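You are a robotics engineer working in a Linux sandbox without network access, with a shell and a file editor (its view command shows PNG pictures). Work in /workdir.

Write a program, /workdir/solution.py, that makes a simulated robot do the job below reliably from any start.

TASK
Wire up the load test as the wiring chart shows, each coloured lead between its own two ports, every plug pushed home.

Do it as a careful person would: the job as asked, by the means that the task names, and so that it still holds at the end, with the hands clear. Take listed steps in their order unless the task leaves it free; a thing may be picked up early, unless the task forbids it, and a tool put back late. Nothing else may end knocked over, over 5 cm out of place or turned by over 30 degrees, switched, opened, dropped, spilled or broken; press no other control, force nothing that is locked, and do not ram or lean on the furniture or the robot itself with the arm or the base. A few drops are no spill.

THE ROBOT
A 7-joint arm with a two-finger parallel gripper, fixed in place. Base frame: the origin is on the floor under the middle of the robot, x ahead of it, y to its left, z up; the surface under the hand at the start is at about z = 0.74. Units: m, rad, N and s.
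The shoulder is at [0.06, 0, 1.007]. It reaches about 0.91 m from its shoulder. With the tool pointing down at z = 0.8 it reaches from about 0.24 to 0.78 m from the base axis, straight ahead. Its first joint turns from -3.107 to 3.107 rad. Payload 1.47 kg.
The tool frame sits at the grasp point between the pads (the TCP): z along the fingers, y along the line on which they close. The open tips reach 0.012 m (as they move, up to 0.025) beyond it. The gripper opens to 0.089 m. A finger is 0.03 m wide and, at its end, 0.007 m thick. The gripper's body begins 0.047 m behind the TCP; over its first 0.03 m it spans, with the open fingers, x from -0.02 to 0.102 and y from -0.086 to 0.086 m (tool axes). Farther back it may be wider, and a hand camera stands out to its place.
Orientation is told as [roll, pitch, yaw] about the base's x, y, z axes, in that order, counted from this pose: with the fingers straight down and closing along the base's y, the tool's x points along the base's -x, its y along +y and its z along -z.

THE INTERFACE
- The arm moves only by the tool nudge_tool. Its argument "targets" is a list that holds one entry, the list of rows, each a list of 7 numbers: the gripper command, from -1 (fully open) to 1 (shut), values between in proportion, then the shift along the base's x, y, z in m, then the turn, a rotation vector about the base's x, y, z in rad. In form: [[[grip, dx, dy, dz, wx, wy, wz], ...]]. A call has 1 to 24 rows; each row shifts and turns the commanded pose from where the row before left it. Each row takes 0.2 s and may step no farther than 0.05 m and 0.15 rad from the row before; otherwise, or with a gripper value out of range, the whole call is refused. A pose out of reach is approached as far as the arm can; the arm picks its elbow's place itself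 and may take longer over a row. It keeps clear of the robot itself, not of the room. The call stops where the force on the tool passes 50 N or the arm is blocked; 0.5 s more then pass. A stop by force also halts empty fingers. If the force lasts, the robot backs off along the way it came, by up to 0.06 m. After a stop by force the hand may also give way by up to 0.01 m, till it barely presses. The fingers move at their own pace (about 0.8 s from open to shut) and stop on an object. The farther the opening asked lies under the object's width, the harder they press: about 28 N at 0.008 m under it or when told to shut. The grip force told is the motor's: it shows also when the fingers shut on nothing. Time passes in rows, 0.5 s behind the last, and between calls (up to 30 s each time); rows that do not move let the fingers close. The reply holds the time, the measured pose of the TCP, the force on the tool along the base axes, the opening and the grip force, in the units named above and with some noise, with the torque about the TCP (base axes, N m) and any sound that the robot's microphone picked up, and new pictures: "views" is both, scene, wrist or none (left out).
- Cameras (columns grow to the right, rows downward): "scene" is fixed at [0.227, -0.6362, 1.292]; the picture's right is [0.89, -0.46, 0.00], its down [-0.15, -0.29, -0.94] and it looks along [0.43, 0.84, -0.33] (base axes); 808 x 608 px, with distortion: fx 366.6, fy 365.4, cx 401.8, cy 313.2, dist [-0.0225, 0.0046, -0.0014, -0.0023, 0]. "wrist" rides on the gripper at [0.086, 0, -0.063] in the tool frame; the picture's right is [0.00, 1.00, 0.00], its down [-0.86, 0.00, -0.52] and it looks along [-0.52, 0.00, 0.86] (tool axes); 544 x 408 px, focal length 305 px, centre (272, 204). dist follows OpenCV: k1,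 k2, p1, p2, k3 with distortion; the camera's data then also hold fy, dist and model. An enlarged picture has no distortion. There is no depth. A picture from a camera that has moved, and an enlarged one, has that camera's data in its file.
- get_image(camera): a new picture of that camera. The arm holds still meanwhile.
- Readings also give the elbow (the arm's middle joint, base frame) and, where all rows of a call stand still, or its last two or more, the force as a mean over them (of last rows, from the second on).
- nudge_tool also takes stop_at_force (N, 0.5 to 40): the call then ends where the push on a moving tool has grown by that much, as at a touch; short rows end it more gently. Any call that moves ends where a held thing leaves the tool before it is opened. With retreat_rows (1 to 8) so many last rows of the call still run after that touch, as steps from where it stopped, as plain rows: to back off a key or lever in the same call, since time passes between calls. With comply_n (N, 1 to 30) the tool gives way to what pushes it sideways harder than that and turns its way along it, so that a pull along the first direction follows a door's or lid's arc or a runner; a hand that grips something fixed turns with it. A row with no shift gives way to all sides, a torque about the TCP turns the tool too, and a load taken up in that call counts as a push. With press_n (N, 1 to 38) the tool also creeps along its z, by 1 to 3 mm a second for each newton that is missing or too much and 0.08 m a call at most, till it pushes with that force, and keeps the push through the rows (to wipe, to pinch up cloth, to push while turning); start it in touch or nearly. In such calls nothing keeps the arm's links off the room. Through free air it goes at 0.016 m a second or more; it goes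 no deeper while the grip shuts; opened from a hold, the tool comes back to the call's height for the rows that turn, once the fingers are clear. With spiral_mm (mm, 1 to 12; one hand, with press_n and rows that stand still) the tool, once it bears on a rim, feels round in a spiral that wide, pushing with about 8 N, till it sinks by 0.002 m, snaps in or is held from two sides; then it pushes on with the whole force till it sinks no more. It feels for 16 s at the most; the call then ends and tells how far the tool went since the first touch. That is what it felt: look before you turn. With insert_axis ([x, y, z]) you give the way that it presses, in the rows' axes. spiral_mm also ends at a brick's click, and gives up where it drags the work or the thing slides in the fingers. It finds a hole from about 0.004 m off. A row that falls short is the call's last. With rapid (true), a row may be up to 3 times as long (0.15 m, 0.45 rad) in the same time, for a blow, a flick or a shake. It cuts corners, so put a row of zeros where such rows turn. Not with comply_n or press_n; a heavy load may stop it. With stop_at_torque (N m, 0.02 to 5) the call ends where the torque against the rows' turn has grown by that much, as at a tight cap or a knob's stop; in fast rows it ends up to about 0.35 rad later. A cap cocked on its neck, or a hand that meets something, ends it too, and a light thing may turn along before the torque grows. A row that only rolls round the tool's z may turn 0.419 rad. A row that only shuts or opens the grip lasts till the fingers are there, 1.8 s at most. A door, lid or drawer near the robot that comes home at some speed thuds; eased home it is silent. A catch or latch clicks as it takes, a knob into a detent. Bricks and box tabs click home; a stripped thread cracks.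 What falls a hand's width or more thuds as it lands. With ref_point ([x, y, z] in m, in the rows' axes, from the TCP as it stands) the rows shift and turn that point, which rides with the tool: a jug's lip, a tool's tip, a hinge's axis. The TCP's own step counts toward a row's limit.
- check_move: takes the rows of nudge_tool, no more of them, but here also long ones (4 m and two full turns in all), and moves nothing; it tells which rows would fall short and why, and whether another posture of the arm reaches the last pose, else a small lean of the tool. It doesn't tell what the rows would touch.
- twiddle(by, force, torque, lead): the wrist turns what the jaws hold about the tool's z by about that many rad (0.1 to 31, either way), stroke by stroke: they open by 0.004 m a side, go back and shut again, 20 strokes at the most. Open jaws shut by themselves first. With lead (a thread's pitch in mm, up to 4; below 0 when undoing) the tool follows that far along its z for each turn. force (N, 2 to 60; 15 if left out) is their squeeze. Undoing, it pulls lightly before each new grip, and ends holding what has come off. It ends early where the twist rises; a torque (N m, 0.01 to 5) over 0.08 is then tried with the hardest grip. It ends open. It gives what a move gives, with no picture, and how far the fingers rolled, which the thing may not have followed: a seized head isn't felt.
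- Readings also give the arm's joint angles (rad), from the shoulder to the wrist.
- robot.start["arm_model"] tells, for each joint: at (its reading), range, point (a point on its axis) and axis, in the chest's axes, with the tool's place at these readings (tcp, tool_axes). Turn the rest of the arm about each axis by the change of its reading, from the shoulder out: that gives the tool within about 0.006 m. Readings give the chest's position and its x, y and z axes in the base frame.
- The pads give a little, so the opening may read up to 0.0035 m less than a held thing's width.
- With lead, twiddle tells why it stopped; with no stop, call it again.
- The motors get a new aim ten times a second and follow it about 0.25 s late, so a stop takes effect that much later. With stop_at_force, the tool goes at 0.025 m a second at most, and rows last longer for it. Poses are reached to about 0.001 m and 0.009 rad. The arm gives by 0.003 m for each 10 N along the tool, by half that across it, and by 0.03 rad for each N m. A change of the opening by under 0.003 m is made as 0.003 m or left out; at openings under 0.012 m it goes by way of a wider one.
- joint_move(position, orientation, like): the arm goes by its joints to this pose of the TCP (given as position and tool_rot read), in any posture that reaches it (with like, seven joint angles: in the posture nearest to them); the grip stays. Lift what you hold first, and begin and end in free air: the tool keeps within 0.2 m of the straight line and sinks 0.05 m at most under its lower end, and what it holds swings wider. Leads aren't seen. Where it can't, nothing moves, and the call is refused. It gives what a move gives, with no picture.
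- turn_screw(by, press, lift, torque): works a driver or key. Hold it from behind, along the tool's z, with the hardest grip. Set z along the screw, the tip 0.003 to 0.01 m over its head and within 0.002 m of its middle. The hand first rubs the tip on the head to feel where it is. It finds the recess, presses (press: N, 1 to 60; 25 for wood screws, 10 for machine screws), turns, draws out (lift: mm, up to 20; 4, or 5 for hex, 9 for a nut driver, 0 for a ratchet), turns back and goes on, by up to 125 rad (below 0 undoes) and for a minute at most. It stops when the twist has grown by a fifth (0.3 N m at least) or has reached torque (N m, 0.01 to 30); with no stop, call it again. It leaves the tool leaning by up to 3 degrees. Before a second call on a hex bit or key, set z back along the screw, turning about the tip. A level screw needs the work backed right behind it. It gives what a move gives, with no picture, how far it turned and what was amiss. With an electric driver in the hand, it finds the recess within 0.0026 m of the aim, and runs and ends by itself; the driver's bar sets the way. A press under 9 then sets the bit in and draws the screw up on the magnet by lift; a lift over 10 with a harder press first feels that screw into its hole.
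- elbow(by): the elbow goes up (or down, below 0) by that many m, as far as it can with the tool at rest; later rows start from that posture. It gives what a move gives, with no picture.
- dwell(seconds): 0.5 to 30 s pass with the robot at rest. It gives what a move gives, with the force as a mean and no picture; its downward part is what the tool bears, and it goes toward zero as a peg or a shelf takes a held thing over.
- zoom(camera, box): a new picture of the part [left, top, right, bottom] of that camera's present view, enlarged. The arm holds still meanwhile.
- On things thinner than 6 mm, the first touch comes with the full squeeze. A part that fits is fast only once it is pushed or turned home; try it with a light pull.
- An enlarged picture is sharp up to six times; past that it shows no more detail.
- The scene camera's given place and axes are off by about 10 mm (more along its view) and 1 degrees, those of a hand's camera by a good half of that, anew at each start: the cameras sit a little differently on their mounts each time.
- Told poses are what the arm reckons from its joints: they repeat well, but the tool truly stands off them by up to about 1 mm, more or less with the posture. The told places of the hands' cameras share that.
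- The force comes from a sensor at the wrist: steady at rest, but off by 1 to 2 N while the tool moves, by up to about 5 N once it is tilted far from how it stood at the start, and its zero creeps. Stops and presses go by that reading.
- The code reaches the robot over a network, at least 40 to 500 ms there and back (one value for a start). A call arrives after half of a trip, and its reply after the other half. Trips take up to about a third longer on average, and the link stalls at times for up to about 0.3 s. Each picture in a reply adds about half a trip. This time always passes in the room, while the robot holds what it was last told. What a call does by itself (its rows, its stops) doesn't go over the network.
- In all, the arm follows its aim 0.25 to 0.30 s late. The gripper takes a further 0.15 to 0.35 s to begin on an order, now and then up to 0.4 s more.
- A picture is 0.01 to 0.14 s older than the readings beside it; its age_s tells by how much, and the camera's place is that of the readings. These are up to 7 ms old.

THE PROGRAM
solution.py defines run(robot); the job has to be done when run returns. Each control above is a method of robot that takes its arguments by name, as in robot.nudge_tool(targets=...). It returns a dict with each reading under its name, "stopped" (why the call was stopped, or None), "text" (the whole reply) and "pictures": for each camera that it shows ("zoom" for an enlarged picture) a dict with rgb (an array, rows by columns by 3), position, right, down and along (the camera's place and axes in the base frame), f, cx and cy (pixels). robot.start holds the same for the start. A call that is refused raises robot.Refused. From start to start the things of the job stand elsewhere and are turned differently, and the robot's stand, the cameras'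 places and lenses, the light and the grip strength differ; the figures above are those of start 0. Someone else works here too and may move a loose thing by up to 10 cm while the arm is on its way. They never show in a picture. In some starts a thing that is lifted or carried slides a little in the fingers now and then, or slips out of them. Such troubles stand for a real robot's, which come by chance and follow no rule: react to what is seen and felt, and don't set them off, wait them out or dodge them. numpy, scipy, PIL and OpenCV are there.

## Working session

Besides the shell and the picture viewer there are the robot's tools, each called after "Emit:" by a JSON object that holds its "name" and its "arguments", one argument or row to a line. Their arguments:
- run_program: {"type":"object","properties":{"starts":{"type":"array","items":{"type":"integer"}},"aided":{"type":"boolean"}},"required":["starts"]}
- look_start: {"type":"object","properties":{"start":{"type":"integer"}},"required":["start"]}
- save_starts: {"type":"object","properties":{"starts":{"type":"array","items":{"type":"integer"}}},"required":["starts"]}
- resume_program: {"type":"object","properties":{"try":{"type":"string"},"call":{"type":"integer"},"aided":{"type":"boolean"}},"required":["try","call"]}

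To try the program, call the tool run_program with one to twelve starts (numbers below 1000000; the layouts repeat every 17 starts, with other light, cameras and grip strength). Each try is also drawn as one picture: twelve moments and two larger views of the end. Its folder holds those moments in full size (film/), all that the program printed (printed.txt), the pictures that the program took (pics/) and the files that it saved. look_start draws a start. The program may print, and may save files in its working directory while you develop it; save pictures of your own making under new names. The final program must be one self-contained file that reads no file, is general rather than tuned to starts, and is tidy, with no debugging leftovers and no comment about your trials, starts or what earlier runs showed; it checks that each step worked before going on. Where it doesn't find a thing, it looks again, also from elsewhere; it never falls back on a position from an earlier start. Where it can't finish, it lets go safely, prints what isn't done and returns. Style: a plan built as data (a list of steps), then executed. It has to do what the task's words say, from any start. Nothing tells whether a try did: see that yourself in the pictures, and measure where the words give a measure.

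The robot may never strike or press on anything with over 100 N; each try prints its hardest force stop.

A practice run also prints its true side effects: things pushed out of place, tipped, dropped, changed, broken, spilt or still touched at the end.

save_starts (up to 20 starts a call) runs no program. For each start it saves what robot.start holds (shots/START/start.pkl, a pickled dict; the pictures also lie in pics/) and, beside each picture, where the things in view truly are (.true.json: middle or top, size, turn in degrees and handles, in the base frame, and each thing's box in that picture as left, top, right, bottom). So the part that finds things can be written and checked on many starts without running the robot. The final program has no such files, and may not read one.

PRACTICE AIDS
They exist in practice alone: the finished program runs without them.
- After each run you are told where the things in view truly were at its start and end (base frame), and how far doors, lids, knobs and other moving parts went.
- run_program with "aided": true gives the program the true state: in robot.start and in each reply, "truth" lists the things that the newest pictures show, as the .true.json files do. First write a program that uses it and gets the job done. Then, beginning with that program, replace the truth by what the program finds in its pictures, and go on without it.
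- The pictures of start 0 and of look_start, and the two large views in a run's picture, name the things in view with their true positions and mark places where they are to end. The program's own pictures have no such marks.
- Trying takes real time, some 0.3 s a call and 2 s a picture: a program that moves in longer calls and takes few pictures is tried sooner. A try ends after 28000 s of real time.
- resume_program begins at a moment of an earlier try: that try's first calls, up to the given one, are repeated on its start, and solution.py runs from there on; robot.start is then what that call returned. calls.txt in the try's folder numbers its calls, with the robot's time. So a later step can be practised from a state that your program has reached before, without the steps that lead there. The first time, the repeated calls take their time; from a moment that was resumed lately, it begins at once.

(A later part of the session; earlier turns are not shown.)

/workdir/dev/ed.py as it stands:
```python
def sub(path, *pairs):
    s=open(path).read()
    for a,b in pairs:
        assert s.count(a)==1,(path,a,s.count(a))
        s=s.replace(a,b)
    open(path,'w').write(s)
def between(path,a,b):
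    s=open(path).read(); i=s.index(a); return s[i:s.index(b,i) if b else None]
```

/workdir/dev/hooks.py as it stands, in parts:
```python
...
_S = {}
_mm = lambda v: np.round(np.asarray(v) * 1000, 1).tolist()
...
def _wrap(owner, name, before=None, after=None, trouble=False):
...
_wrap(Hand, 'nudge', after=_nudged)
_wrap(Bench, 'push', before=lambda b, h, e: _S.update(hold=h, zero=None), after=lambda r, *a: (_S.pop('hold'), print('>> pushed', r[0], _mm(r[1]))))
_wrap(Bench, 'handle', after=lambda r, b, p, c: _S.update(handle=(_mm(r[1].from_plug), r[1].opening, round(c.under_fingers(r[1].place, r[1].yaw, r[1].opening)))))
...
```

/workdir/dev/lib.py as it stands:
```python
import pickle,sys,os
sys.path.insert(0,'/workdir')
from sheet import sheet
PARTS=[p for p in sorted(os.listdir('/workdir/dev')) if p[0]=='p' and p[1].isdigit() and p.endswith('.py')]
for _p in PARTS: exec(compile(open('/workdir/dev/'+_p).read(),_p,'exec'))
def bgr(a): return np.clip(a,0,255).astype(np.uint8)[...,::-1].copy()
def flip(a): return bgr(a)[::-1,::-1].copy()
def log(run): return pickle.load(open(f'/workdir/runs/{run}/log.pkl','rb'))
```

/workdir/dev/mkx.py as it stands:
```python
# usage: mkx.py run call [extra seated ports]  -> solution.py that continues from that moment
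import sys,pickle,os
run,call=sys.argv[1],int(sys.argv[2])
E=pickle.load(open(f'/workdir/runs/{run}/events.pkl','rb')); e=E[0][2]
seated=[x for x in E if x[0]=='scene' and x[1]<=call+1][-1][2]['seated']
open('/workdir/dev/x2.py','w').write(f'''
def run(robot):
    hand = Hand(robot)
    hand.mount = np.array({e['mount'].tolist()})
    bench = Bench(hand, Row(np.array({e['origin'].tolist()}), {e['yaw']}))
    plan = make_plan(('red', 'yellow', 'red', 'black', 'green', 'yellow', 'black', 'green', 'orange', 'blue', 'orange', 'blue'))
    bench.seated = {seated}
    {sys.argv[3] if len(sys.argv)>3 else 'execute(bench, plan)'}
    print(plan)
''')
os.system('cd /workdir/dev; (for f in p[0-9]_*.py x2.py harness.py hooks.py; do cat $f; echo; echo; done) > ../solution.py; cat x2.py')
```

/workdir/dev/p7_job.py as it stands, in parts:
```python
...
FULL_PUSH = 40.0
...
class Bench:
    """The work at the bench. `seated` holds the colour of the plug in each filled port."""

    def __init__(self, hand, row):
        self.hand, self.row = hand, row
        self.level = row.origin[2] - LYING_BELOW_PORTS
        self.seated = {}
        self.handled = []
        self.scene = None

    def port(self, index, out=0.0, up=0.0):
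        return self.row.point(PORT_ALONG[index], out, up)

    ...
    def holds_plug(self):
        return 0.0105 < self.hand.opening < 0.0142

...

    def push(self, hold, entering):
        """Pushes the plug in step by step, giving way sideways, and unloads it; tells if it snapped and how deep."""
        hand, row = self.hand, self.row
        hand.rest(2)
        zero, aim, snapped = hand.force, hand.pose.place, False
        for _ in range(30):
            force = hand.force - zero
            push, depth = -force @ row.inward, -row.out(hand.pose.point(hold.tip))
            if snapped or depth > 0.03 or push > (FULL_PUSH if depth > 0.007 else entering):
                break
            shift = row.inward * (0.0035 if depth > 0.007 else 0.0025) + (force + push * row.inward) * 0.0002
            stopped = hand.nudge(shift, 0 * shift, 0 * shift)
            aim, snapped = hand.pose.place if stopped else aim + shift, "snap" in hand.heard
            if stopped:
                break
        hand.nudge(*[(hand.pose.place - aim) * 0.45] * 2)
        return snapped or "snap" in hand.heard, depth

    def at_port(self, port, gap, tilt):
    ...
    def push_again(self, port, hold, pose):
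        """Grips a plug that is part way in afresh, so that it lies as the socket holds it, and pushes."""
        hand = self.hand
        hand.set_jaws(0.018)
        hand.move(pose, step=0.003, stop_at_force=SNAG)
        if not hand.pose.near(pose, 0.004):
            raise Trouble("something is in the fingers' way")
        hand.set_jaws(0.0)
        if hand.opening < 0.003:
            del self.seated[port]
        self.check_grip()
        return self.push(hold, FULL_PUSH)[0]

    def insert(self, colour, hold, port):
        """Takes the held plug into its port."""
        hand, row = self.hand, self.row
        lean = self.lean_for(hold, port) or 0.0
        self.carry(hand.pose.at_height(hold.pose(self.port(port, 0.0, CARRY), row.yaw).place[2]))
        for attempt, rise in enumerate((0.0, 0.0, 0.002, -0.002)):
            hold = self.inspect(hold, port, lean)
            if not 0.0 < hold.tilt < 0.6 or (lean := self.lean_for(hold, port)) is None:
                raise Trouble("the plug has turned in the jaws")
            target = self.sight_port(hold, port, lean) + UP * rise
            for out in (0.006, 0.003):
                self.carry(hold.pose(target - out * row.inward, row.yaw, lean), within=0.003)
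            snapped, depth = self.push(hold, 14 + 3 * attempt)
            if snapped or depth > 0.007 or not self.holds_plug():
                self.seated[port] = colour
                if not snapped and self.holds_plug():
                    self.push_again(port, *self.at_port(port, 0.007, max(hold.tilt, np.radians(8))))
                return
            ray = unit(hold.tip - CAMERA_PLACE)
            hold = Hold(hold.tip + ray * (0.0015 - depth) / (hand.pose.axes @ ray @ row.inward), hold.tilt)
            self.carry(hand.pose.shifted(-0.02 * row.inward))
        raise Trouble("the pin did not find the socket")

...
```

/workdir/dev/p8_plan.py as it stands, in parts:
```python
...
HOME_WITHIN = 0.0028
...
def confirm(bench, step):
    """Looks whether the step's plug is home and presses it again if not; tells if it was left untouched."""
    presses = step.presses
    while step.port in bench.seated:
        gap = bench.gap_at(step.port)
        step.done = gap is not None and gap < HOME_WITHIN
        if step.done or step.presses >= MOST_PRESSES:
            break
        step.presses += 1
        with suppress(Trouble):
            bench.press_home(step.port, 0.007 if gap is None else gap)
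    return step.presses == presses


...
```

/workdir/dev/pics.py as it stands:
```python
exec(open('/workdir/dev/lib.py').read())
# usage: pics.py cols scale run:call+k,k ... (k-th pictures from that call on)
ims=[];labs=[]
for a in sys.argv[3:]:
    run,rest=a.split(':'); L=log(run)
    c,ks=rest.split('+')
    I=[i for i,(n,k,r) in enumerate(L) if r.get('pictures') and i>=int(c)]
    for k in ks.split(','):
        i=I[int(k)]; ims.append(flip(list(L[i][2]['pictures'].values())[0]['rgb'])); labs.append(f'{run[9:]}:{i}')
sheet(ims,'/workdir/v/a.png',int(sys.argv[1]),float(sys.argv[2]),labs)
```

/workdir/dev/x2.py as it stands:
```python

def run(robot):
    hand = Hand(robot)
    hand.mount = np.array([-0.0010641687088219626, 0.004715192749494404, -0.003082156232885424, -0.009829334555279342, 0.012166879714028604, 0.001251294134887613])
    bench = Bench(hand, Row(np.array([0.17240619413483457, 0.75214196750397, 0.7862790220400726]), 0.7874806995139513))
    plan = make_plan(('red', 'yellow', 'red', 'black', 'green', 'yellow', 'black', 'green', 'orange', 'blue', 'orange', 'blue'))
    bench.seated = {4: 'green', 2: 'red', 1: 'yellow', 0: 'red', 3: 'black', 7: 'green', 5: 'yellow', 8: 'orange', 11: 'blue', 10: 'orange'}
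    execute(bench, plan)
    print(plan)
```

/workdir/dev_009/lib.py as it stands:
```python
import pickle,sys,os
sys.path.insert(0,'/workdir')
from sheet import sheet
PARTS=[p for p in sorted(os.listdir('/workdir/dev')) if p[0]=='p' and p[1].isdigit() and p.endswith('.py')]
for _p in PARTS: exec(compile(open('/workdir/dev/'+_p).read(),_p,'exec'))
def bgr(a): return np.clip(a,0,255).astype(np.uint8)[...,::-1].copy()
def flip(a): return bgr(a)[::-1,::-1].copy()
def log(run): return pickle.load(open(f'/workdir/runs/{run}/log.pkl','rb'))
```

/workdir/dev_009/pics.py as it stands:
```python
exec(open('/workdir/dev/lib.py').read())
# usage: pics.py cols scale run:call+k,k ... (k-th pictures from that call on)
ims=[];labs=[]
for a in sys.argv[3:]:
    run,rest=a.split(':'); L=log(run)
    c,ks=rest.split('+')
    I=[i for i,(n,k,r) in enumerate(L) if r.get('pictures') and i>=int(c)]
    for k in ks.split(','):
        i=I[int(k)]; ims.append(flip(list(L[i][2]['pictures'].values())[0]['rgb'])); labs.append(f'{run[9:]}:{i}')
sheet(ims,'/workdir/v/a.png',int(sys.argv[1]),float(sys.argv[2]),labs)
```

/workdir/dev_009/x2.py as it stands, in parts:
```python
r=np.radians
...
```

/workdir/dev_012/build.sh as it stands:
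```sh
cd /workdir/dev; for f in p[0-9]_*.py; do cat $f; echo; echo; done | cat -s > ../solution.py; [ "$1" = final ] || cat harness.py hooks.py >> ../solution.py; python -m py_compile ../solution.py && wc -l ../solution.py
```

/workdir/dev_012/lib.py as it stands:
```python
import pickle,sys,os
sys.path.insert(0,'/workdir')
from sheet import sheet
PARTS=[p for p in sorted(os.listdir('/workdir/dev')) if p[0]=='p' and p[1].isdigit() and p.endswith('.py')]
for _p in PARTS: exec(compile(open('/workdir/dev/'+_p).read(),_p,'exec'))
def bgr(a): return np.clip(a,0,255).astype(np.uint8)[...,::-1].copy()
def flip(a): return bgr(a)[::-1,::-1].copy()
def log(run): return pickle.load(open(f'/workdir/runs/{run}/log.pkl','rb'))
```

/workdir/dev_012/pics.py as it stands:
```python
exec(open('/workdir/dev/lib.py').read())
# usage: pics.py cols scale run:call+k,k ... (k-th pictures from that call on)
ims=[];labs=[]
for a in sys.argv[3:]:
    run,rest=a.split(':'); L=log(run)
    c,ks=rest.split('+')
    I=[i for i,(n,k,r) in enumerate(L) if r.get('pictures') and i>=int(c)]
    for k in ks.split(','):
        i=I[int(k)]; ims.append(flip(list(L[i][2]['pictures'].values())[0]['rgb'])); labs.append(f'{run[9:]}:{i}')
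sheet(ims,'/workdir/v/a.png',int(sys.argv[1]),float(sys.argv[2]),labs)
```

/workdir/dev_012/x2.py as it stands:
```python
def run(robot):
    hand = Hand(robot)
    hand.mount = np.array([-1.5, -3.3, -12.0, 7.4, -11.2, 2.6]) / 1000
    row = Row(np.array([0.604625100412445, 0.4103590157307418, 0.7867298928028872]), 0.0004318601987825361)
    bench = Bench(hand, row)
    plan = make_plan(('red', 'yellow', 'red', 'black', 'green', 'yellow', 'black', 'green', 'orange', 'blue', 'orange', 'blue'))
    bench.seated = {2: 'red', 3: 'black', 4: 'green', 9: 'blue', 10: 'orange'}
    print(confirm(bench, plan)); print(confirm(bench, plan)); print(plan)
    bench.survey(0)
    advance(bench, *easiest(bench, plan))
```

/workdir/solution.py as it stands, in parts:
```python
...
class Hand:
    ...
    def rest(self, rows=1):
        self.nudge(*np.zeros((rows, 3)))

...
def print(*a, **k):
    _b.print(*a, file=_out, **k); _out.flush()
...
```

```bash
cd /workdir && python dev/mkx.py 013_start28 113 'globals()["MOST_ROUNDS"] = 9; execute(bench, plan)' | tail -5
```

```text
    bench = Bench(hand, Row(np.array([0.17240619413483457, 0.75214196750397, 0.7862790220400726]), 0.7874806995139513))
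    plan = make_plan(('red', 'yellow', 'red', 'black', 'green', 'yellow', 'black', 'green', 'orange', 'blue', 'orange', 'blue'))
    bench.seated = {4: 'green', 2: 'red', 1: 'yellow', 0: 'red', 3: 'black', 7: 'green', 5: 'yellow', 8: 'orange', 11: 'blue', 10: 'orange', 6: 'black'}
    globals()["MOST_ROUNDS"] = 9; execute(bench, plan)
    print(plan)
```

Emit:
{"name": "resume_program", "arguments": {
  "try": "013_start28",
  "call": 616
}}

```text
start 28: the program ran to its end; ended at 1585 s after 330 calls; force stops 0; side effects: none; picture: runs/014_start28/film.png
truly, at the start (base frame, m): red lead middle [0.163, 0.474, 0.742]; red plug middle [0.183, 0.613, 0.746], turned -25.0 degrees; red plug middle [0.245, 0.592, 0.746], turned -24.0 degrees; yellow lead middle [0.006, 0.553, 0.742]; yellow plug middle [0.051, 0.688, 0.746], turned -32.0 degrees; yellow plug middle [0.109, 0.652, 0.746], turned -32.0 degrees; black lead middle [0.377, 0.259, 0.743]; black plug middle [0.419, 0.395, 0.746], turned -30.0 degrees; black plug middle [0.478, 0.36, 0.746], turned -34.0 degrees; green lead middle [0.215, 0.458, 0.744]; green plug middle [0.34, 0.528, 0.746], turned -75.0 degrees; green plug middle [0.357, 0.461, 0.746], turned -70.0 degrees; orange lead middle [0.442, 0.03, 0.742]; orange plug middle [0.487, 0.165, 0.746], turned -32.0 degrees; orange plug middle [0.545, 0.129, 0.746], turned -32.0 degrees; blue lead middle [0.413, 0.203, 0.743]
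truly, at the end (base frame, m): red lead middle [0.125, 0.596, 0.761]; red plug middle [0.164, 0.744, 0.786], turned -45.0 degrees; red plug middle [0.267, 0.642, 0.786], turned -45.0 degrees; yellow lead middle [0.217, 0.539, 0.771]; yellow plug middle [0.391, 0.517, 0.786], turned -45.0 degrees; yellow plug middle [0.199, 0.709, 0.786], turned -45.0 degrees; black lead middle [0.328, 0.438, 0.764]; black plug middle [0.299, 0.61, 0.786], turned -45.0 degrees; black plug middle [0.421, 0.487, 0.786], turned -44.0 degrees; green lead middle [0.3, 0.425, 0.756]; green plug middle [0.33, 0.578, 0.786], turned -45.0 degrees; green plug middle [0.45, 0.458, 0.786], turned -45.0 degrees; orange lead middle [0.436, 0.292, 0.763]; orange plug middle [0.48, 0.428, 0.786], turned -45.0 degrees; orange plug middle [0.599, 0.31, 0.786], turned -45.0 degrees; blue lead middle [0.492, 0.236, 0.76]
```

```bash
cd /workdir && python dev/rep.py 014_start28 | cut -c1-260; tail -3 runs/014_start28/out.txt | cut -c1-300
```

```text
== 014_start28 steps 8 shifts 3 SEATED 12 gaps [0.5, 1.0, 0.5, 0.0, 0.5, 1.0, 0.0, 0.5, 1.0, 0.5, 1.0, 0.5] real 537
blu9  #19  shift [367,28] -42 -> [333,110] 0 (24,0.02,29) dz29.1 shift TUG shift [418,135] -> [506,200] 149 dz0.6 dz-1.8 something is under the fingers
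blu9  #61  the plug is not where it was seen
blu9  #92  the plug is not where it was seen
blu9  #120  shift [452,75] -8 -> [482,75] 0 (14,0.02,3) dz8.4 shift TUG shift [457,127] -> [546,192] 93 dz3.6 something is under the fingers the lead is not in the jaws
blu9  #158  the plug is not where it was seen
blu9  #188  the plug is not where it was seen
blu9  #219  shift TUG shift [474,132] -> [570,185] 101 dz0.8 dz-1.2
blu9  #254 (518,129,0) y27 m0.04 landed 36.0 dz0.6 dz0.6 t8 o12.5 I2 [0.9,-0.2,1.5] 2.0 P-0.1,0.2,0.71 S fr4 F19 d18.8 r-0.1 u-1.3 G0.5
SEATED 12 gaps [0.5, 1.0, 0.5, 0.0, 0.5, 1.0, 0.0, 0.5, 1.0, 0.5, 1.0, 0.5]
[Step(port=0, colour='red', twin=2, done=np.True_, shifts=0, setbacks=0, tries_here=0, presses=0), Step(port=1, colour='yellow', twin=5, done=np.True_, shifts=0, setbacks=0, tries_here=0, presses=0), Step(port=2, colour='red', twin=0, done=np.True_, shifts=0, setbacks=0, tries_here=0, presses=0), St
real 537.7000954151154
```

View /workdir/runs/014_start28/film.png

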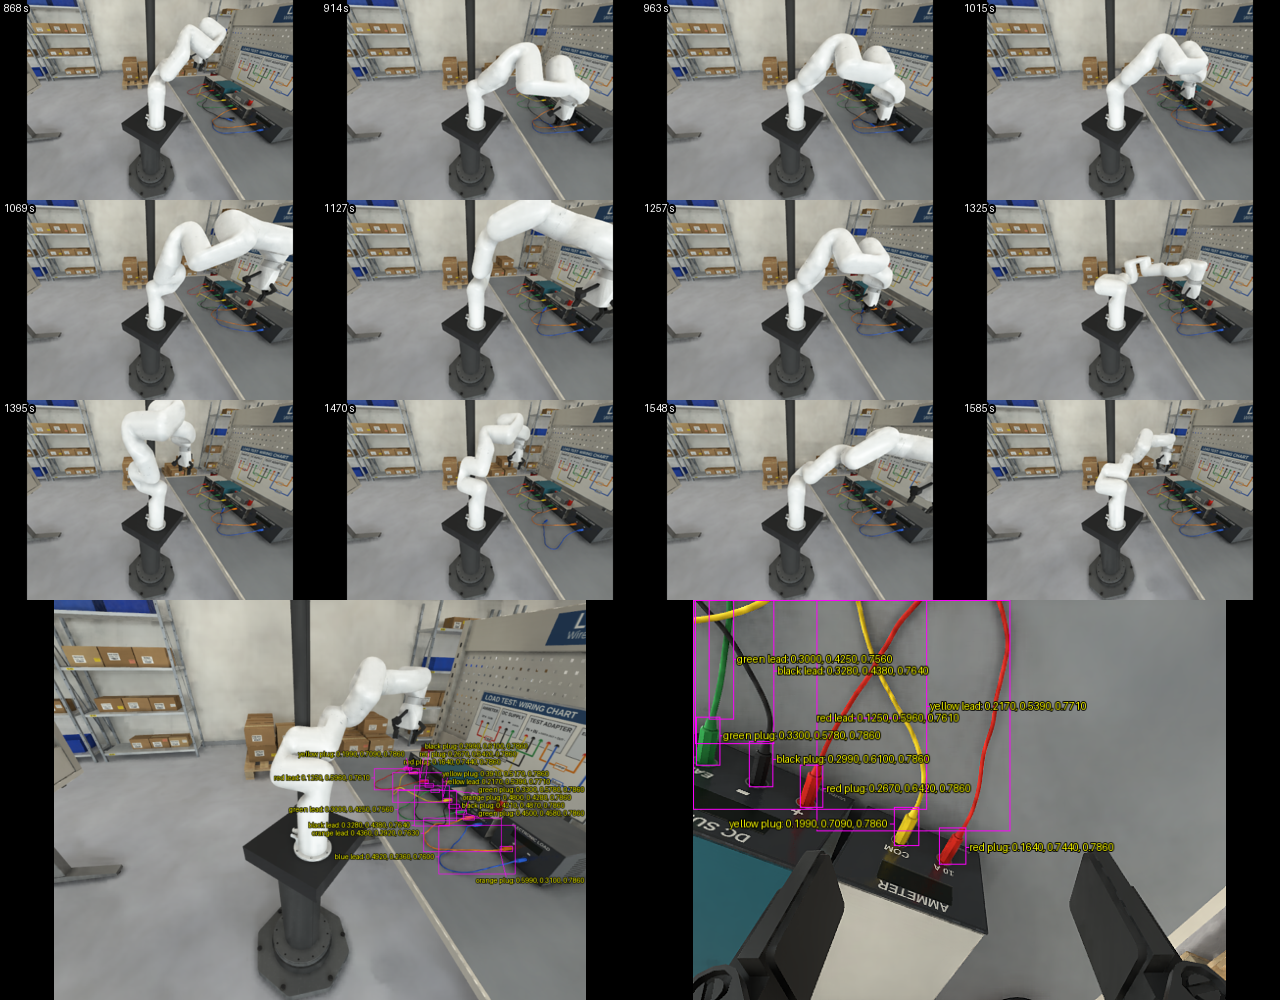

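```bash
cd /workdir && python dev/rep.py -f 012_start30 012_start19 | cut -c1-260; grep -n -E '^\s+\[(37[0-8])\]' runs/012_start30/out.txt | cut -c1-150; python dev/mkx.py 012_start30 376 "bench.seated[0]='red'; hand.grip=1-2*hand.opening/FULL_OPENING; confirm(bench, plan[0])" | tail -4
```

```text
== 012_start30 steps 25 shifts 12 SEATED 12 gaps [0.0, 0.5, 1.0, 0.0, 1.0, -3.0, 0.0, 0.0, 0.0, 0.5, 0.0, 0.0] real 1818
red0  #348 (192,142,0) y-12 m0.02 dz3.9 t8 o11.6 I2 [2.1,-1.4,-0.3] -0.9 P0.0,-0.4,0.77 U fr2 F2 d8.1 r0.7 u0.7 the plug is not in the jaws
red0  #389  the lead lies where the hand cannot take it
ora8  #534  shift [624,171] -32 -> [594,158] -32 (-21,0.021,42) dz0.1 dz-2.1
red0  #604  shift [6,5] 1 -> [-25,82] 1 (-41,0.021,2) dz10.1 something is under the fingers
red0  #624  the lead lies where the hand cannot take it
red0  #638  shift [6,5] 3 -> [-25,82] 0 (-38,0.021,2) dz21.8 something is under the fingers
red0  #657  the lead lies where the hand cannot take it
red0  #671  shift [7,5] 6 -> [-24,82] 0 (-50,0.021,1) dz0.2 dz-2.0
red0  #696  the lead lies where the hand cannot take it
red0  #710  the lead lies where the hand cannot take it
red0  #722  the lead lies where the hand cannot take it
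red0  #736  shift [306,29] -22 -> [306,112] -22 (-74,0.014,140) dz1.2 dz3.2
red0  #761  shift [314,42] -29 -> [314,126] -29 (-98,0.014,174) dz0.0 dz4.7
== 012_start19 steps 53 shifts 29 SEATED 11 gaps [-0.5, 0.5, -0.5, 0.5, 0.0, 0.5, 0.5, 1.5, 0.5, -3.0, -0.5] Not done, or not confirmed: the yellow lead in the ammeter's COM port. real 1982
ora10 #475  the arm cannot take the plug from where it lies
ora10 #539  the arm cannot take the plug from where it lies
ora10 #557  shift [648,185] -30 -> [648,185] -30 (-21,0.021,0) dz1.6 dz-0.3
ora10 #582  the arm cannot take the plug from where it lies
ora10 #600  the arm cannot take the plug from where it lies
ora10 #618  shift [648,183] -32 -> [660,171] -32 (-11,0.021,0) dz1.6 dz-0.2
ora10 #643  the arm cannot take the plug from where it lies
ora10 #661  the arm cannot take the plug from where it lies
ora10 #679  shift [659,169] -36 -> [659,169] -34 (-11,0.021,0) dz1.7 dz-0.3
ora10 #704  the arm cannot take the plug from where it lies
ora10 #722  the arm cannot take the plug from where it lies
ora10 #740  shift [658,167] -35 -> [658,167] -34 (-58,0.014,0) dz1.4 dz-0.8
ora10 #765  the arm cannot take the plug from where it lies
ora10 #783  the arm cannot take the plug from where it lies
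ora10 #801  shift [657,166] -34 -> [657,166] -34 (-1,0.021,0) dz1.3 dz-0.0
ora10 #826  the arm cannot take the plug from where it lies
ora10 #844  the arm cannot take the plug from where it lies
ora10 #862  shift [656,165] -34 -> [656,181] 0 (-21,0.021,0) dz-0.7 dz-1.2
yel1  #963  the lead lies where the hand cannot take it
yel1  #977  the lead lies where the hand cannot take it
yel1  #989  the lead lies where the hand cannot take it
yel1  #1001  the lead lies where the hand cannot take it
yel1  #1025  shift [317,2] 2 -> [270,49] 2 (-45,0.021,179) dz1.9 dz-1.0
yel1  #1049  the lead lies where the hand cannot take it
yel1  #1061  the lead lies where the hand cannot take it
yel1  #1073  the lead lies where the hand cannot take it
yel1  #1085  the lead lies where the hand cannot take it
yel1  #1097  the lead lies where the hand cannot take it
yel1  #1109  the lead lies where the hand cannot take it
yel1  #1121  the lead lies where the hand cannot take it
yel1  #1133  the lead lies where the hand cannot take it
yel1  #1145  the lead lies where the hand cannot take it
yel1  #1169  shift [318,3] 1 -> [271,50] 0 (-45,0.021,185) dz1.8 dz-1.1
yel1  #1193  the lead lies where the hand cannot take it
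yel1  #1205  the lead lies where the hand cannot take it
yel1  #1217  the lead lies where the hand cannot take it
yel1  #1241  shift [318,-1] -0 -> [271,45] -0 (-45,0.021,161) dz2.0 dz-0.7
yel1  #1277  the lead lies where the hand cannot take it
yel1  #1289  the lead lies where the hand cannot take it
yel1  #1313  shift [318,3] -1 -> [271,50] -1 (-48,0.021,187) dz19.4 something is under the fingers
yel1  #1332  the lead lies where the hand cannot take it
509:   [370] t=739.0 nudge [ 2.5 -0.2  0. ]  -> [0.5685, 0.4114, 0.8118] [0.001, -0.117, 0.0] F[-2.3, 0.3, -1.1] o0.0108 g27.9 q7=-2.423 ez=1.19  mean
511:   [371] t=740.3 nudge [ 2.5  0.  -0. ]  -> [0.5728, 0.4108, 0.8128] [0.002, -0.124, 0.002] F[-0.6, -0.6, 2.2] o0.0 g22.1 q7=-2.428 ez=1.189 stopp
513:   [372] t=741.8 nudge [0. 0. 0.]  -> [0.5728, 0.4107, 0.8131] [0.004, -0.124, 0.004] F[0.2, 0.5, 0.6] o0.0 g22.7 q7=-2.429 ez=1.1901  mean force:
515:   [373] t=743.6 nudge [-20.  -0.   0.] {'stop_at_force': 7.0} -> [0.5527, 0.4112, 0.8131] [0.004, -0.124, 0.004] F[0.0, -0.3, -0.9] o0.0 g22.2 q7
516:   [374] t=745.2 nudge [0. 0. 0.]  -> [0.5531, 0.4111, 0.8133] [0.004, -0.124, 0.004] F[-0.1, -0.1, -0.8] o0.008 g0.1 q7=-2.402 ez=1.2012  mean fo
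517:   [375] t=747.7 nudge [-3. -0. 30.] {'stop_at_force': 7.0} -> [0.5504, 0.411, 0.8428] [0.005, -0.124, 0.004] F[0.1, -0.1, -0.8] o0.008 g0.1 q7=-2
518:   [376] t=749.2 nudge [-8.9 -0.  27.2]  -> [0.5405, 0.4107, 0.8701] [0.004, -0.124, 0.004] F[0.0, 0.3, -0.4] o0.008 g0.1 q7=-2.388 ez=1.226 
520:   [377] t=752.1 nudge [-57.5  39.5 124.7]  -> [0.4834, 0.4504, 0.9947] [0.002, 0.106, 0.002] F[0.3, 0.1, -0.4] o0.0888 g0.0 q7=-2.36 ez=1.2181 
521:   [378] get_image  
    plan = make_plan(('red', 'yellow', 'red', 'black', 'green', 'yellow', 'black', 'green', 'orange', 'blue', 'orange', 'blue'))
    bench.seated = {9: 'blue', 4: 'green', 1: 'yellow', 2: 'red', 11: 'blue', 10: 'orange', 5: 'yellow'}
    bench.seated[0]='red'; hand.grip=1-2*hand.opening/FULL_OPENING; confirm(bench, plan[0])
    print(plan)
```

Emit:
{"name": "resume_program", "arguments": {
  "try": "012_start30",
  "call": 376
}}

```text
start 30: the program ran to its end; ended at 828 s after 46 calls; force stops 0; side effects: none; picture: runs/015_start30/film.png
truly, at the start (base frame, m): red lead middle [0.348, 0.298, 0.743]; red plug middle [0.489, 0.283, 0.746], turned -105.0 degrees; red plug middle [0.466, 0.22, 0.746], turned -110.0 degrees; yellow lead middle [0.38, 0.358, 0.743]; yellow plug middle [0.483, 0.455, 0.746], turned -63.0 degrees; yellow plug middle [0.516, 0.396, 0.746], turned -67.0 degrees; black lead middle [0.408, -0.029, 0.742]; black plug middle [0.529, 0.046, 0.746], turned -72.0 degrees; black plug middle [0.55, -0.019, 0.746], turned -72.0 degrees; green lead middle [0.343, 0.154, 0.742]; green plug middle [0.48, 0.116, 0.746], turned -119.0 degrees; green plug middle [0.447, 0.057, 0.746], turned -119.0 degrees; orange lead middle [0.292, -0.199, 0.742];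 orange plug middle [0.433, -0.221, 0.746], turned -113.0 degrees; orange plug middle [0.407, -0.284, 0.746], turned -113.0 degrees; blue lead middle [0.37, -0.19, 0.747]
truly, at the end (base frame, m): red lead middle [0.472, 0.318, 0.771]; red plug middle [0.591, 0.265, 0.786], turned -90.0 degrees; red plug middle [0.591, 0.41, 0.786], turned -90.0 degrees; yellow lead middle [0.507, 0.231, 0.774]; yellow plug middle [0.592, 0.36, 0.786], turned -90.0 degrees; yellow plug middle [0.592, 0.089, 0.786], turned -91.0 degrees; black lead middle [0.408, -0.029, 0.742]; black plug middle [0.529, 0.046, 0.746], turned -72.0 degrees; black plug middle [0.55, -0.019, 0.746], turned -72.0 degrees; green lead middle [0.412, 0.18, 0.751]; green plug middle [0.591, 0.175, 0.786], turned -90.0 degrees; green plug middle [0.447, 0.056, 0.746], turned -116.0 degrees; orange lead middle [0.403, -0.229, 0.756]; orange plug middle [0.436, -0.218, 0.746], turned -123.0 degrees; orange plug middle [0.592, -0.205, 0.786], turned -90.0 degrees; blue lead middle [0.462, -0.16, 0.764]
```

```bash
cd /workdir && grep -v -E '^\s+\[' runs/015_start30/out.txt | cut -c1-160 | head -50; python dev/pics.py 3 0.8 015_start30:0+0,1
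```

```text
>> row [0.6041868684787881, 0.41027748288815347, 0.7874257804026462] 0.00045373964663817263 mount [-0.6, 3.3, -2.0, -8.2, -1.9, 5.5]
>> gap 0 12.0
STEP ('red', 0) press 0.012
>> push d 6.2 r 0.3 u 0.4  F 0.0 r 0.0 u 0.0 
>> push d 6.3 r 0.2 u 0.3  F 4.2 r 1.8 u 1.6 
>> push d 6.4 r 0.3 u 0.4  F 10.3 r 4.2 u 3.9 
>> push d 6.6 r 0.2 u 0.3  F 12.6 r 4.2 u 3.8 
>> push d 6.7 r 0.1 u 0.1  F 15.8 r 3.6 u 3.6 
>> push d 6.7 r 0.1 u 0.1  F 19.8 r 4.3 u 5.1 
>> push d 6.9 r 0.2 u -0.0  F 22.1 r 3.9 u 4.8 
>> push d 7.7 r -0.0 u -0.5  F 25.1 r 3.7 u 4.4 
>> push d 8.9 r 0.0 u -0.7  F 28.4 r 4.8 u 3.9 
>> push d 11.4 r 0.1 u -1.1  F 28.9 r 3.9 u 2.8 
>> push d 13.6 r 0.2 u -1.2  F 29.6 r 2.3 u 1.8 
>> push d 17.2 r -0.1 u -1.5  F 29.3 r 1.4 u 1.5 
>> push d 25.3 r 0.6 u 0.9  F 20.7 r -1.2 u -0.1 
>> push d 25.4 r 0.4 u 0.9  F 28.9 r 2.7 u 2.7 
>> push d 25.4 r 0.6 u 0.6  F 35.8 r 4.8 u 5.7 
>> push d 25.4 r 0.5 u 0.4  F 40.6 r 5.5 u 5.8 
>> pushed False 25.4
>> gap 0 4.5
STEP ('red', 0) press 0.0045
>> push d 13.6 r 0.1 u -0.3  F 0.0 r 0.0 u 0.0 
>> push d 13.6 r 0.2 u -0.3  F 6.2 r 2.3 u 2.5 
>> push d 16.1 r 0.2 u -0.3  F 7.9 r 2.9 u 3.0 snap
>> pushed True 16.1
>> gap 0 2.0
[Step(port=0, colour='red', twin=2, done=np.True_, shifts=0, setbacks=0, tries_here=0, presses=2), Step(port=1, colour='yellow', twin=5, done=False, shifts=0, s
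real 55.711323261260986
```

View /workdir/v/a.png

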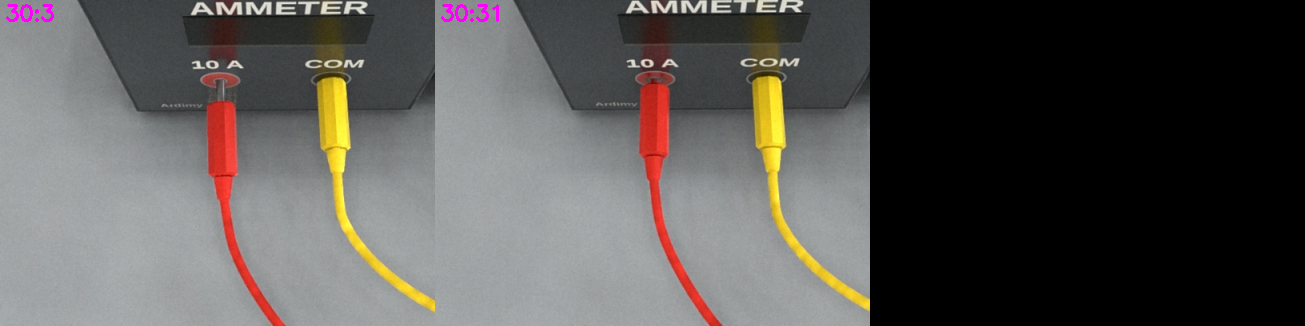

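```bash
cd /workdir && for r in runs/012_start*; do echo $r $(grep -c -E '^\s+\[.*snap' $r/out.txt) $(grep -c 'pushed True' $r/out.txt) $(grep -c 'pushed False' $r/out.txt); done; python dev/rep.py 012_start19 | grep -E '^yel' | head -4 | cut -c1-250; awk '/STEP \(.yellow., 1\) plug_in/{f=1} f{print} /TROUBLE/{if(f)exit}' runs/012_start19/out.txt | tail -32 | cut -c1-260
```

```text
runs/012_start18 12 12 0
runs/012_start19 12 12 0
runs/012_start21 12 12 1
runs/012_start23 12 12 2
runs/012_start24 12 12 1
runs/012_start25 12 12 0
runs/012_start27 12 12 1
runs/012_start28 10 10 0
runs/012_start29 12 12 1
runs/012_start30 12 12 1
runs/012_start31 12 12 2
runs/012_start32 12 12 0
yel1  #125 (47,179,0) y-25 m0.07 dz2.0 t8 o12.5 I2 [2.0,-0.6,-0.2] -0.9 P-0.4,0.2,0.66 S fr7 F17 d15.9 r-0.0 u-0.2
yel5  #296 (-17,148,0) y-28 m0.07 dz2.0 t8 o12.9 I2 [2.4,-0.6,-0.4] -1.3 P-0.1,-0.3,0.63 S fr8 F13 d14.1 r0.2 u0.3
yel1  #963  the lead lies where the hand cannot take it
yel1  #977  the lead lies where the hand cannot take it
   [454] t=697.1 nudge [2.4 2.5 0.3]  -> [0.5382, 0.4157, 0.8068] [0.004, -0.175, 0.794] F[-3.5, -2.6, 0.9] o0.0125 g28.1 q7=2.962 ez=1.2141  mean force: [-3.39, -2.56, 0.97]
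>> push d 10.9 r -0.3 u -0.6  F 4.1 r -0.7 u 0.8 
   [455] t=698.4 nudge [2.4 2.6 0.2]  -> [0.5391, 0.4167, 0.807] [0.004, -0.169, 0.792] F[-6.3, -6.2, 2.7] o0.0125 g27.3 q7=2.965 ez=1.212  mean force: [-6.14, -6.01, 2.69]
>> push d 12.1 r -0.3 u -0.7  F 8.5 r -0.2 u 2.5 
   [456] t=699.6 nudge [2.4 2.5 0.5]  -> [0.5415, 0.4191, 0.8069] [0.004, -0.169, 0.792] F[-7.0, -6.7, 2.7] o0.0125 g27.7 q7=2.967 ez=1.2098  mean force: [-7.08, -6.86, 2.74] heard: snap
>> push d 15.5 r -0.3 u -0.8  F 9.8 r -0.3 u 2.6 snap
   [457] t=700.6 nudge [-1.8 -2.2 -0.8]  -> [0.5414, 0.419, 0.8067] [0.003, -0.174, 0.794] F[-2.8, -3.0, 1.2] o0.0125 g28.1 q7=2.965 ez=1.211 
>> pushed True 15.5
   [458] t=702.2 nudge [0. 0. 0.]  -> [0.5415, 0.4191, 0.8068] [0.003, -0.174, 0.794] F[0.0, -0.1, 0.4] o0.0205 g0.1 q7=2.965 ez=1.211  mean force: [-0.23, -0.2, 0.37]
   [459] t=704.3 nudge [-7.7 -7.8 30. ] {'stop_at_force': 7.0} -> [0.534, 0.4117, 0.838] [-0.002, -0.181, 0.794] F[0.3, 0.0, 0.2] o0.0205 g0.0 q7=2.972 ez=1.2291 
   [460] t=705.5 nudge [-23.2 -23.3  32. ]  -> [0.5103, 0.3886, 0.8694] [-0.002, -0.181, 0.794] F[0.0, 0.2, 0.0] o0.0205 g0.0 q7=2.978 ez=1.256 
   [461] t=708.9 nudge [ 116.1 -271.4  124.7]  -> [0.6268, 0.119, 0.9938] [0.003, 0.1, 0.785] F[0.1, -0.1, 0.4] o0.0888 g0.0 q7=2.506 ez=1.2469 
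   [462] get_image  
   [463] t=710.6 nudge [-50.2 146.6   0.3]  -> [0.5768, 0.2646, 0.9943] [0.001, 0.11, 0.784] F[0.2, -0.4, 0.3] o0.0888 g0.1 q7=2.78 ez=1.2428 
   [464] get_image  
   [465] t=712.7 nudge [-170.1   57.1   -0.2]  -> [0.4069, 0.3215, 0.9946] [0.003, 0.105, 0.789] F[0.2, -0.3, 0.3] o0.0888 g0.1 q7=3.058 ez=1.295 
   [466] get_image  
   [467] t=715.3 nudge [-60.2 172.8  -0.5]  -> [0.3467, 0.4937, 0.9937] [-0.002, 0.103, 0.845] F[0.3, -0.1, 0.6] o0.0888 g0.1 q7=3.058 ez=1.2308 
   [468] get_image  
   [469] t=717.5 nudge [-194.1   71.6    0.4]  -> [0.1519, 0.5653, 0.9949] [-0.004, 0.103, 1.204] F[0.3, 0.1, 0.4] o0.0888 g0.1 q7=3.065 ez=1.23 
   [470] get_image  
   [471] t=718.7 nudge [-61.1  71.1  -0.8]  -> [0.1432, 0.5765, 0.9944] [-0.003, 0.103, 1.222] F[0.1, 0.1, 0.4] o0.0888 g0.1 q7=3.068 ez=1.223  out of reach, approached as far as the arm can: row 1 (row 1: the arm would meet the robot's body; short by 0.017 m 
   [472] t=726.0 joint  {'position': [0.07740614997338136, 0.35957895647980315, 1.007], 'orientation': [-1.1102230246251565e-16, -0.1499999999999999, 1.072427051722344], 'like': [1.5224270517223442, -0.3, 0.0, 2.2, 0.0, 1.0, -2.7]} -> [0.0776, 0.3587, 1.0073] 
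   [473] t=728.4 nudge [ 13.2 277.7 -13.2]  -> [0.0907, 0.6368, 0.9934] [-0.004, 0.106, 1.318] F[-0.2, 0.0, 0.4] o0.0888 g0.1 q7=-2.923 ez=1.178 
   [474] get_image  
>> scene 2 + 10 [('ora', 648, 185, 0.03, 0), ('blu', 596, 83, 0.02, 0)]
STEP ('orange', 10) plug_in 0
   [475] t=738.8 joint  {'position': [0.38815310360114214, 0.1480389833690372, 1.007], 'orientation': [0.0, -0.1499999999999999, 0.8737913986723651], 'like': [0.42379139867236515, -0.3, 0.0, 2.2, 0.0, 1.0, 2.7]} -> [0.3888, 0.1478, 1.0074] [-0.004, -0.15, 0.87
   [476] t=740.7 nudge [ 160.    72.7 -166. ]  -> [0.4911, 0.1939, 0.9068] [0.005, -0.143, 0.48] F[0.2, -0.1, 0.4] o0.0201 g0.0 q7=3.061 ez=1.2999  out of reach, approached as far as the arm can: row 4 (row 4: joint 7 at its end (1 is at the shoulder); short b
   [477] t=741.6 nudge [0. 0. 0.]  -> [0.4911, 0.1939, 0.9069] [0.005, -0.145, 0.48] F[0.1, -0.1, 0.4] o0.0201 g0.1 q7=3.061 ez=1.2999  mean force: [0.1, -0.06, 0.4]
   [478] t=743.4 nudge [ 0.  0. 30.] {'stop_at_force': 7.0} -> [0.4908, 0.1939, 0.9368] [0.005, -0.145, 0.48] F[0.1, -0.2, 0.2] o0.0201 g0.1 q7=3.047 ez=1.3021 
TROUBLE (x) the arm cannot take the plug from where it lies
```

```bash
cd /workdir && python - <<'EOF'
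exec(open('dev/ed.py').read())
sub('dev/p7_job.py',
('''    """The work at the bench. `seated` holds the colour of the plug in each filled port."""''',
 '''    """The work at the bench. `seated` holds the colour of the plug in each filled port, `snapped` where it snapped."""'''),
("""        self.seated = {}
""","""        self.seated = {}
        self.snapped = set()
"""),
('''    def push(self, hold, entering):
        """Pushes the plug in step by step, giving way sideways, and unloads it; tells if it snapped and how deep."""
        hand, row = self.hand, self.row
        hand.rest(2)
''','''    def push(self, hold, port, entering):
        """Pushes the plug in step by step, giving way sideways, and unloads it; returns how deep it went."""
        hand, row = self.hand, self.row
        self.snapped.discard(port)
        hand.rest(2)
'''),
("""        return snapped or "snap" in hand.heard, depth
""","""        if snapped or "snap" in hand.heard:
            self.snapped.add(port)
        return depth
"""),
("""        return self.push(hold, FULL_PUSH)[0]
""","""        self.push(hold, port, FULL_PUSH)
"""),
("""            snapped, depth = self.push(hold, 14 + 3 * attempt)
            if snapped or depth > 0.007 or not self.holds_plug():
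                self.seated[port] = colour
                if not snapped and self.holds_plug():
""","""            depth = self.push(hold, port, 14 + 3 * attempt)
            if port in self.snapped or depth > 0.007 or not self.holds_plug():
                self.seated[port] = colour
                if port not in self.snapped and self.holds_plug():
"""))
sub('dev/p8_plan.py',
("""        step.done = gap is not None and gap < HOME_WITHIN
""","""        step.done = gap is not None and gap < HOME_WITHIN and (step.port in bench.snapped or step.presses >= 2)
"""))
sub('dev/hooks.py',
("""_wrap(Bench, 'push', before=lambda b, h, e: _S.update(hold=h, zero=None), after=lambda r, *a: (_S.pop('hold'), print('>> pushed', r[0], _mm(r[1]))))""",
 """_wrap(Bench, 'push', before=lambda b, h, p, e: _S.update(hold=h, zero=None), after=lambda r, b, h, p, e: (_S.pop('hold'), print('>> pushed', p in b.snapped, _mm(r))))"""))
sub('dev/mkx.py',("""    bench.seated = {seated}
""","""    bench.seated = {seated}
    bench.snapped = set(bench.seated)
"""))
EOF
bash dev/build.sh; python -m pyflakes solution.py 2>&1 | head; awk 'length>120' dev/p[0-9]*.py | wc -l
```

```text
1406 ../solution.py
python3.13: No module named pyflakes
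7
```

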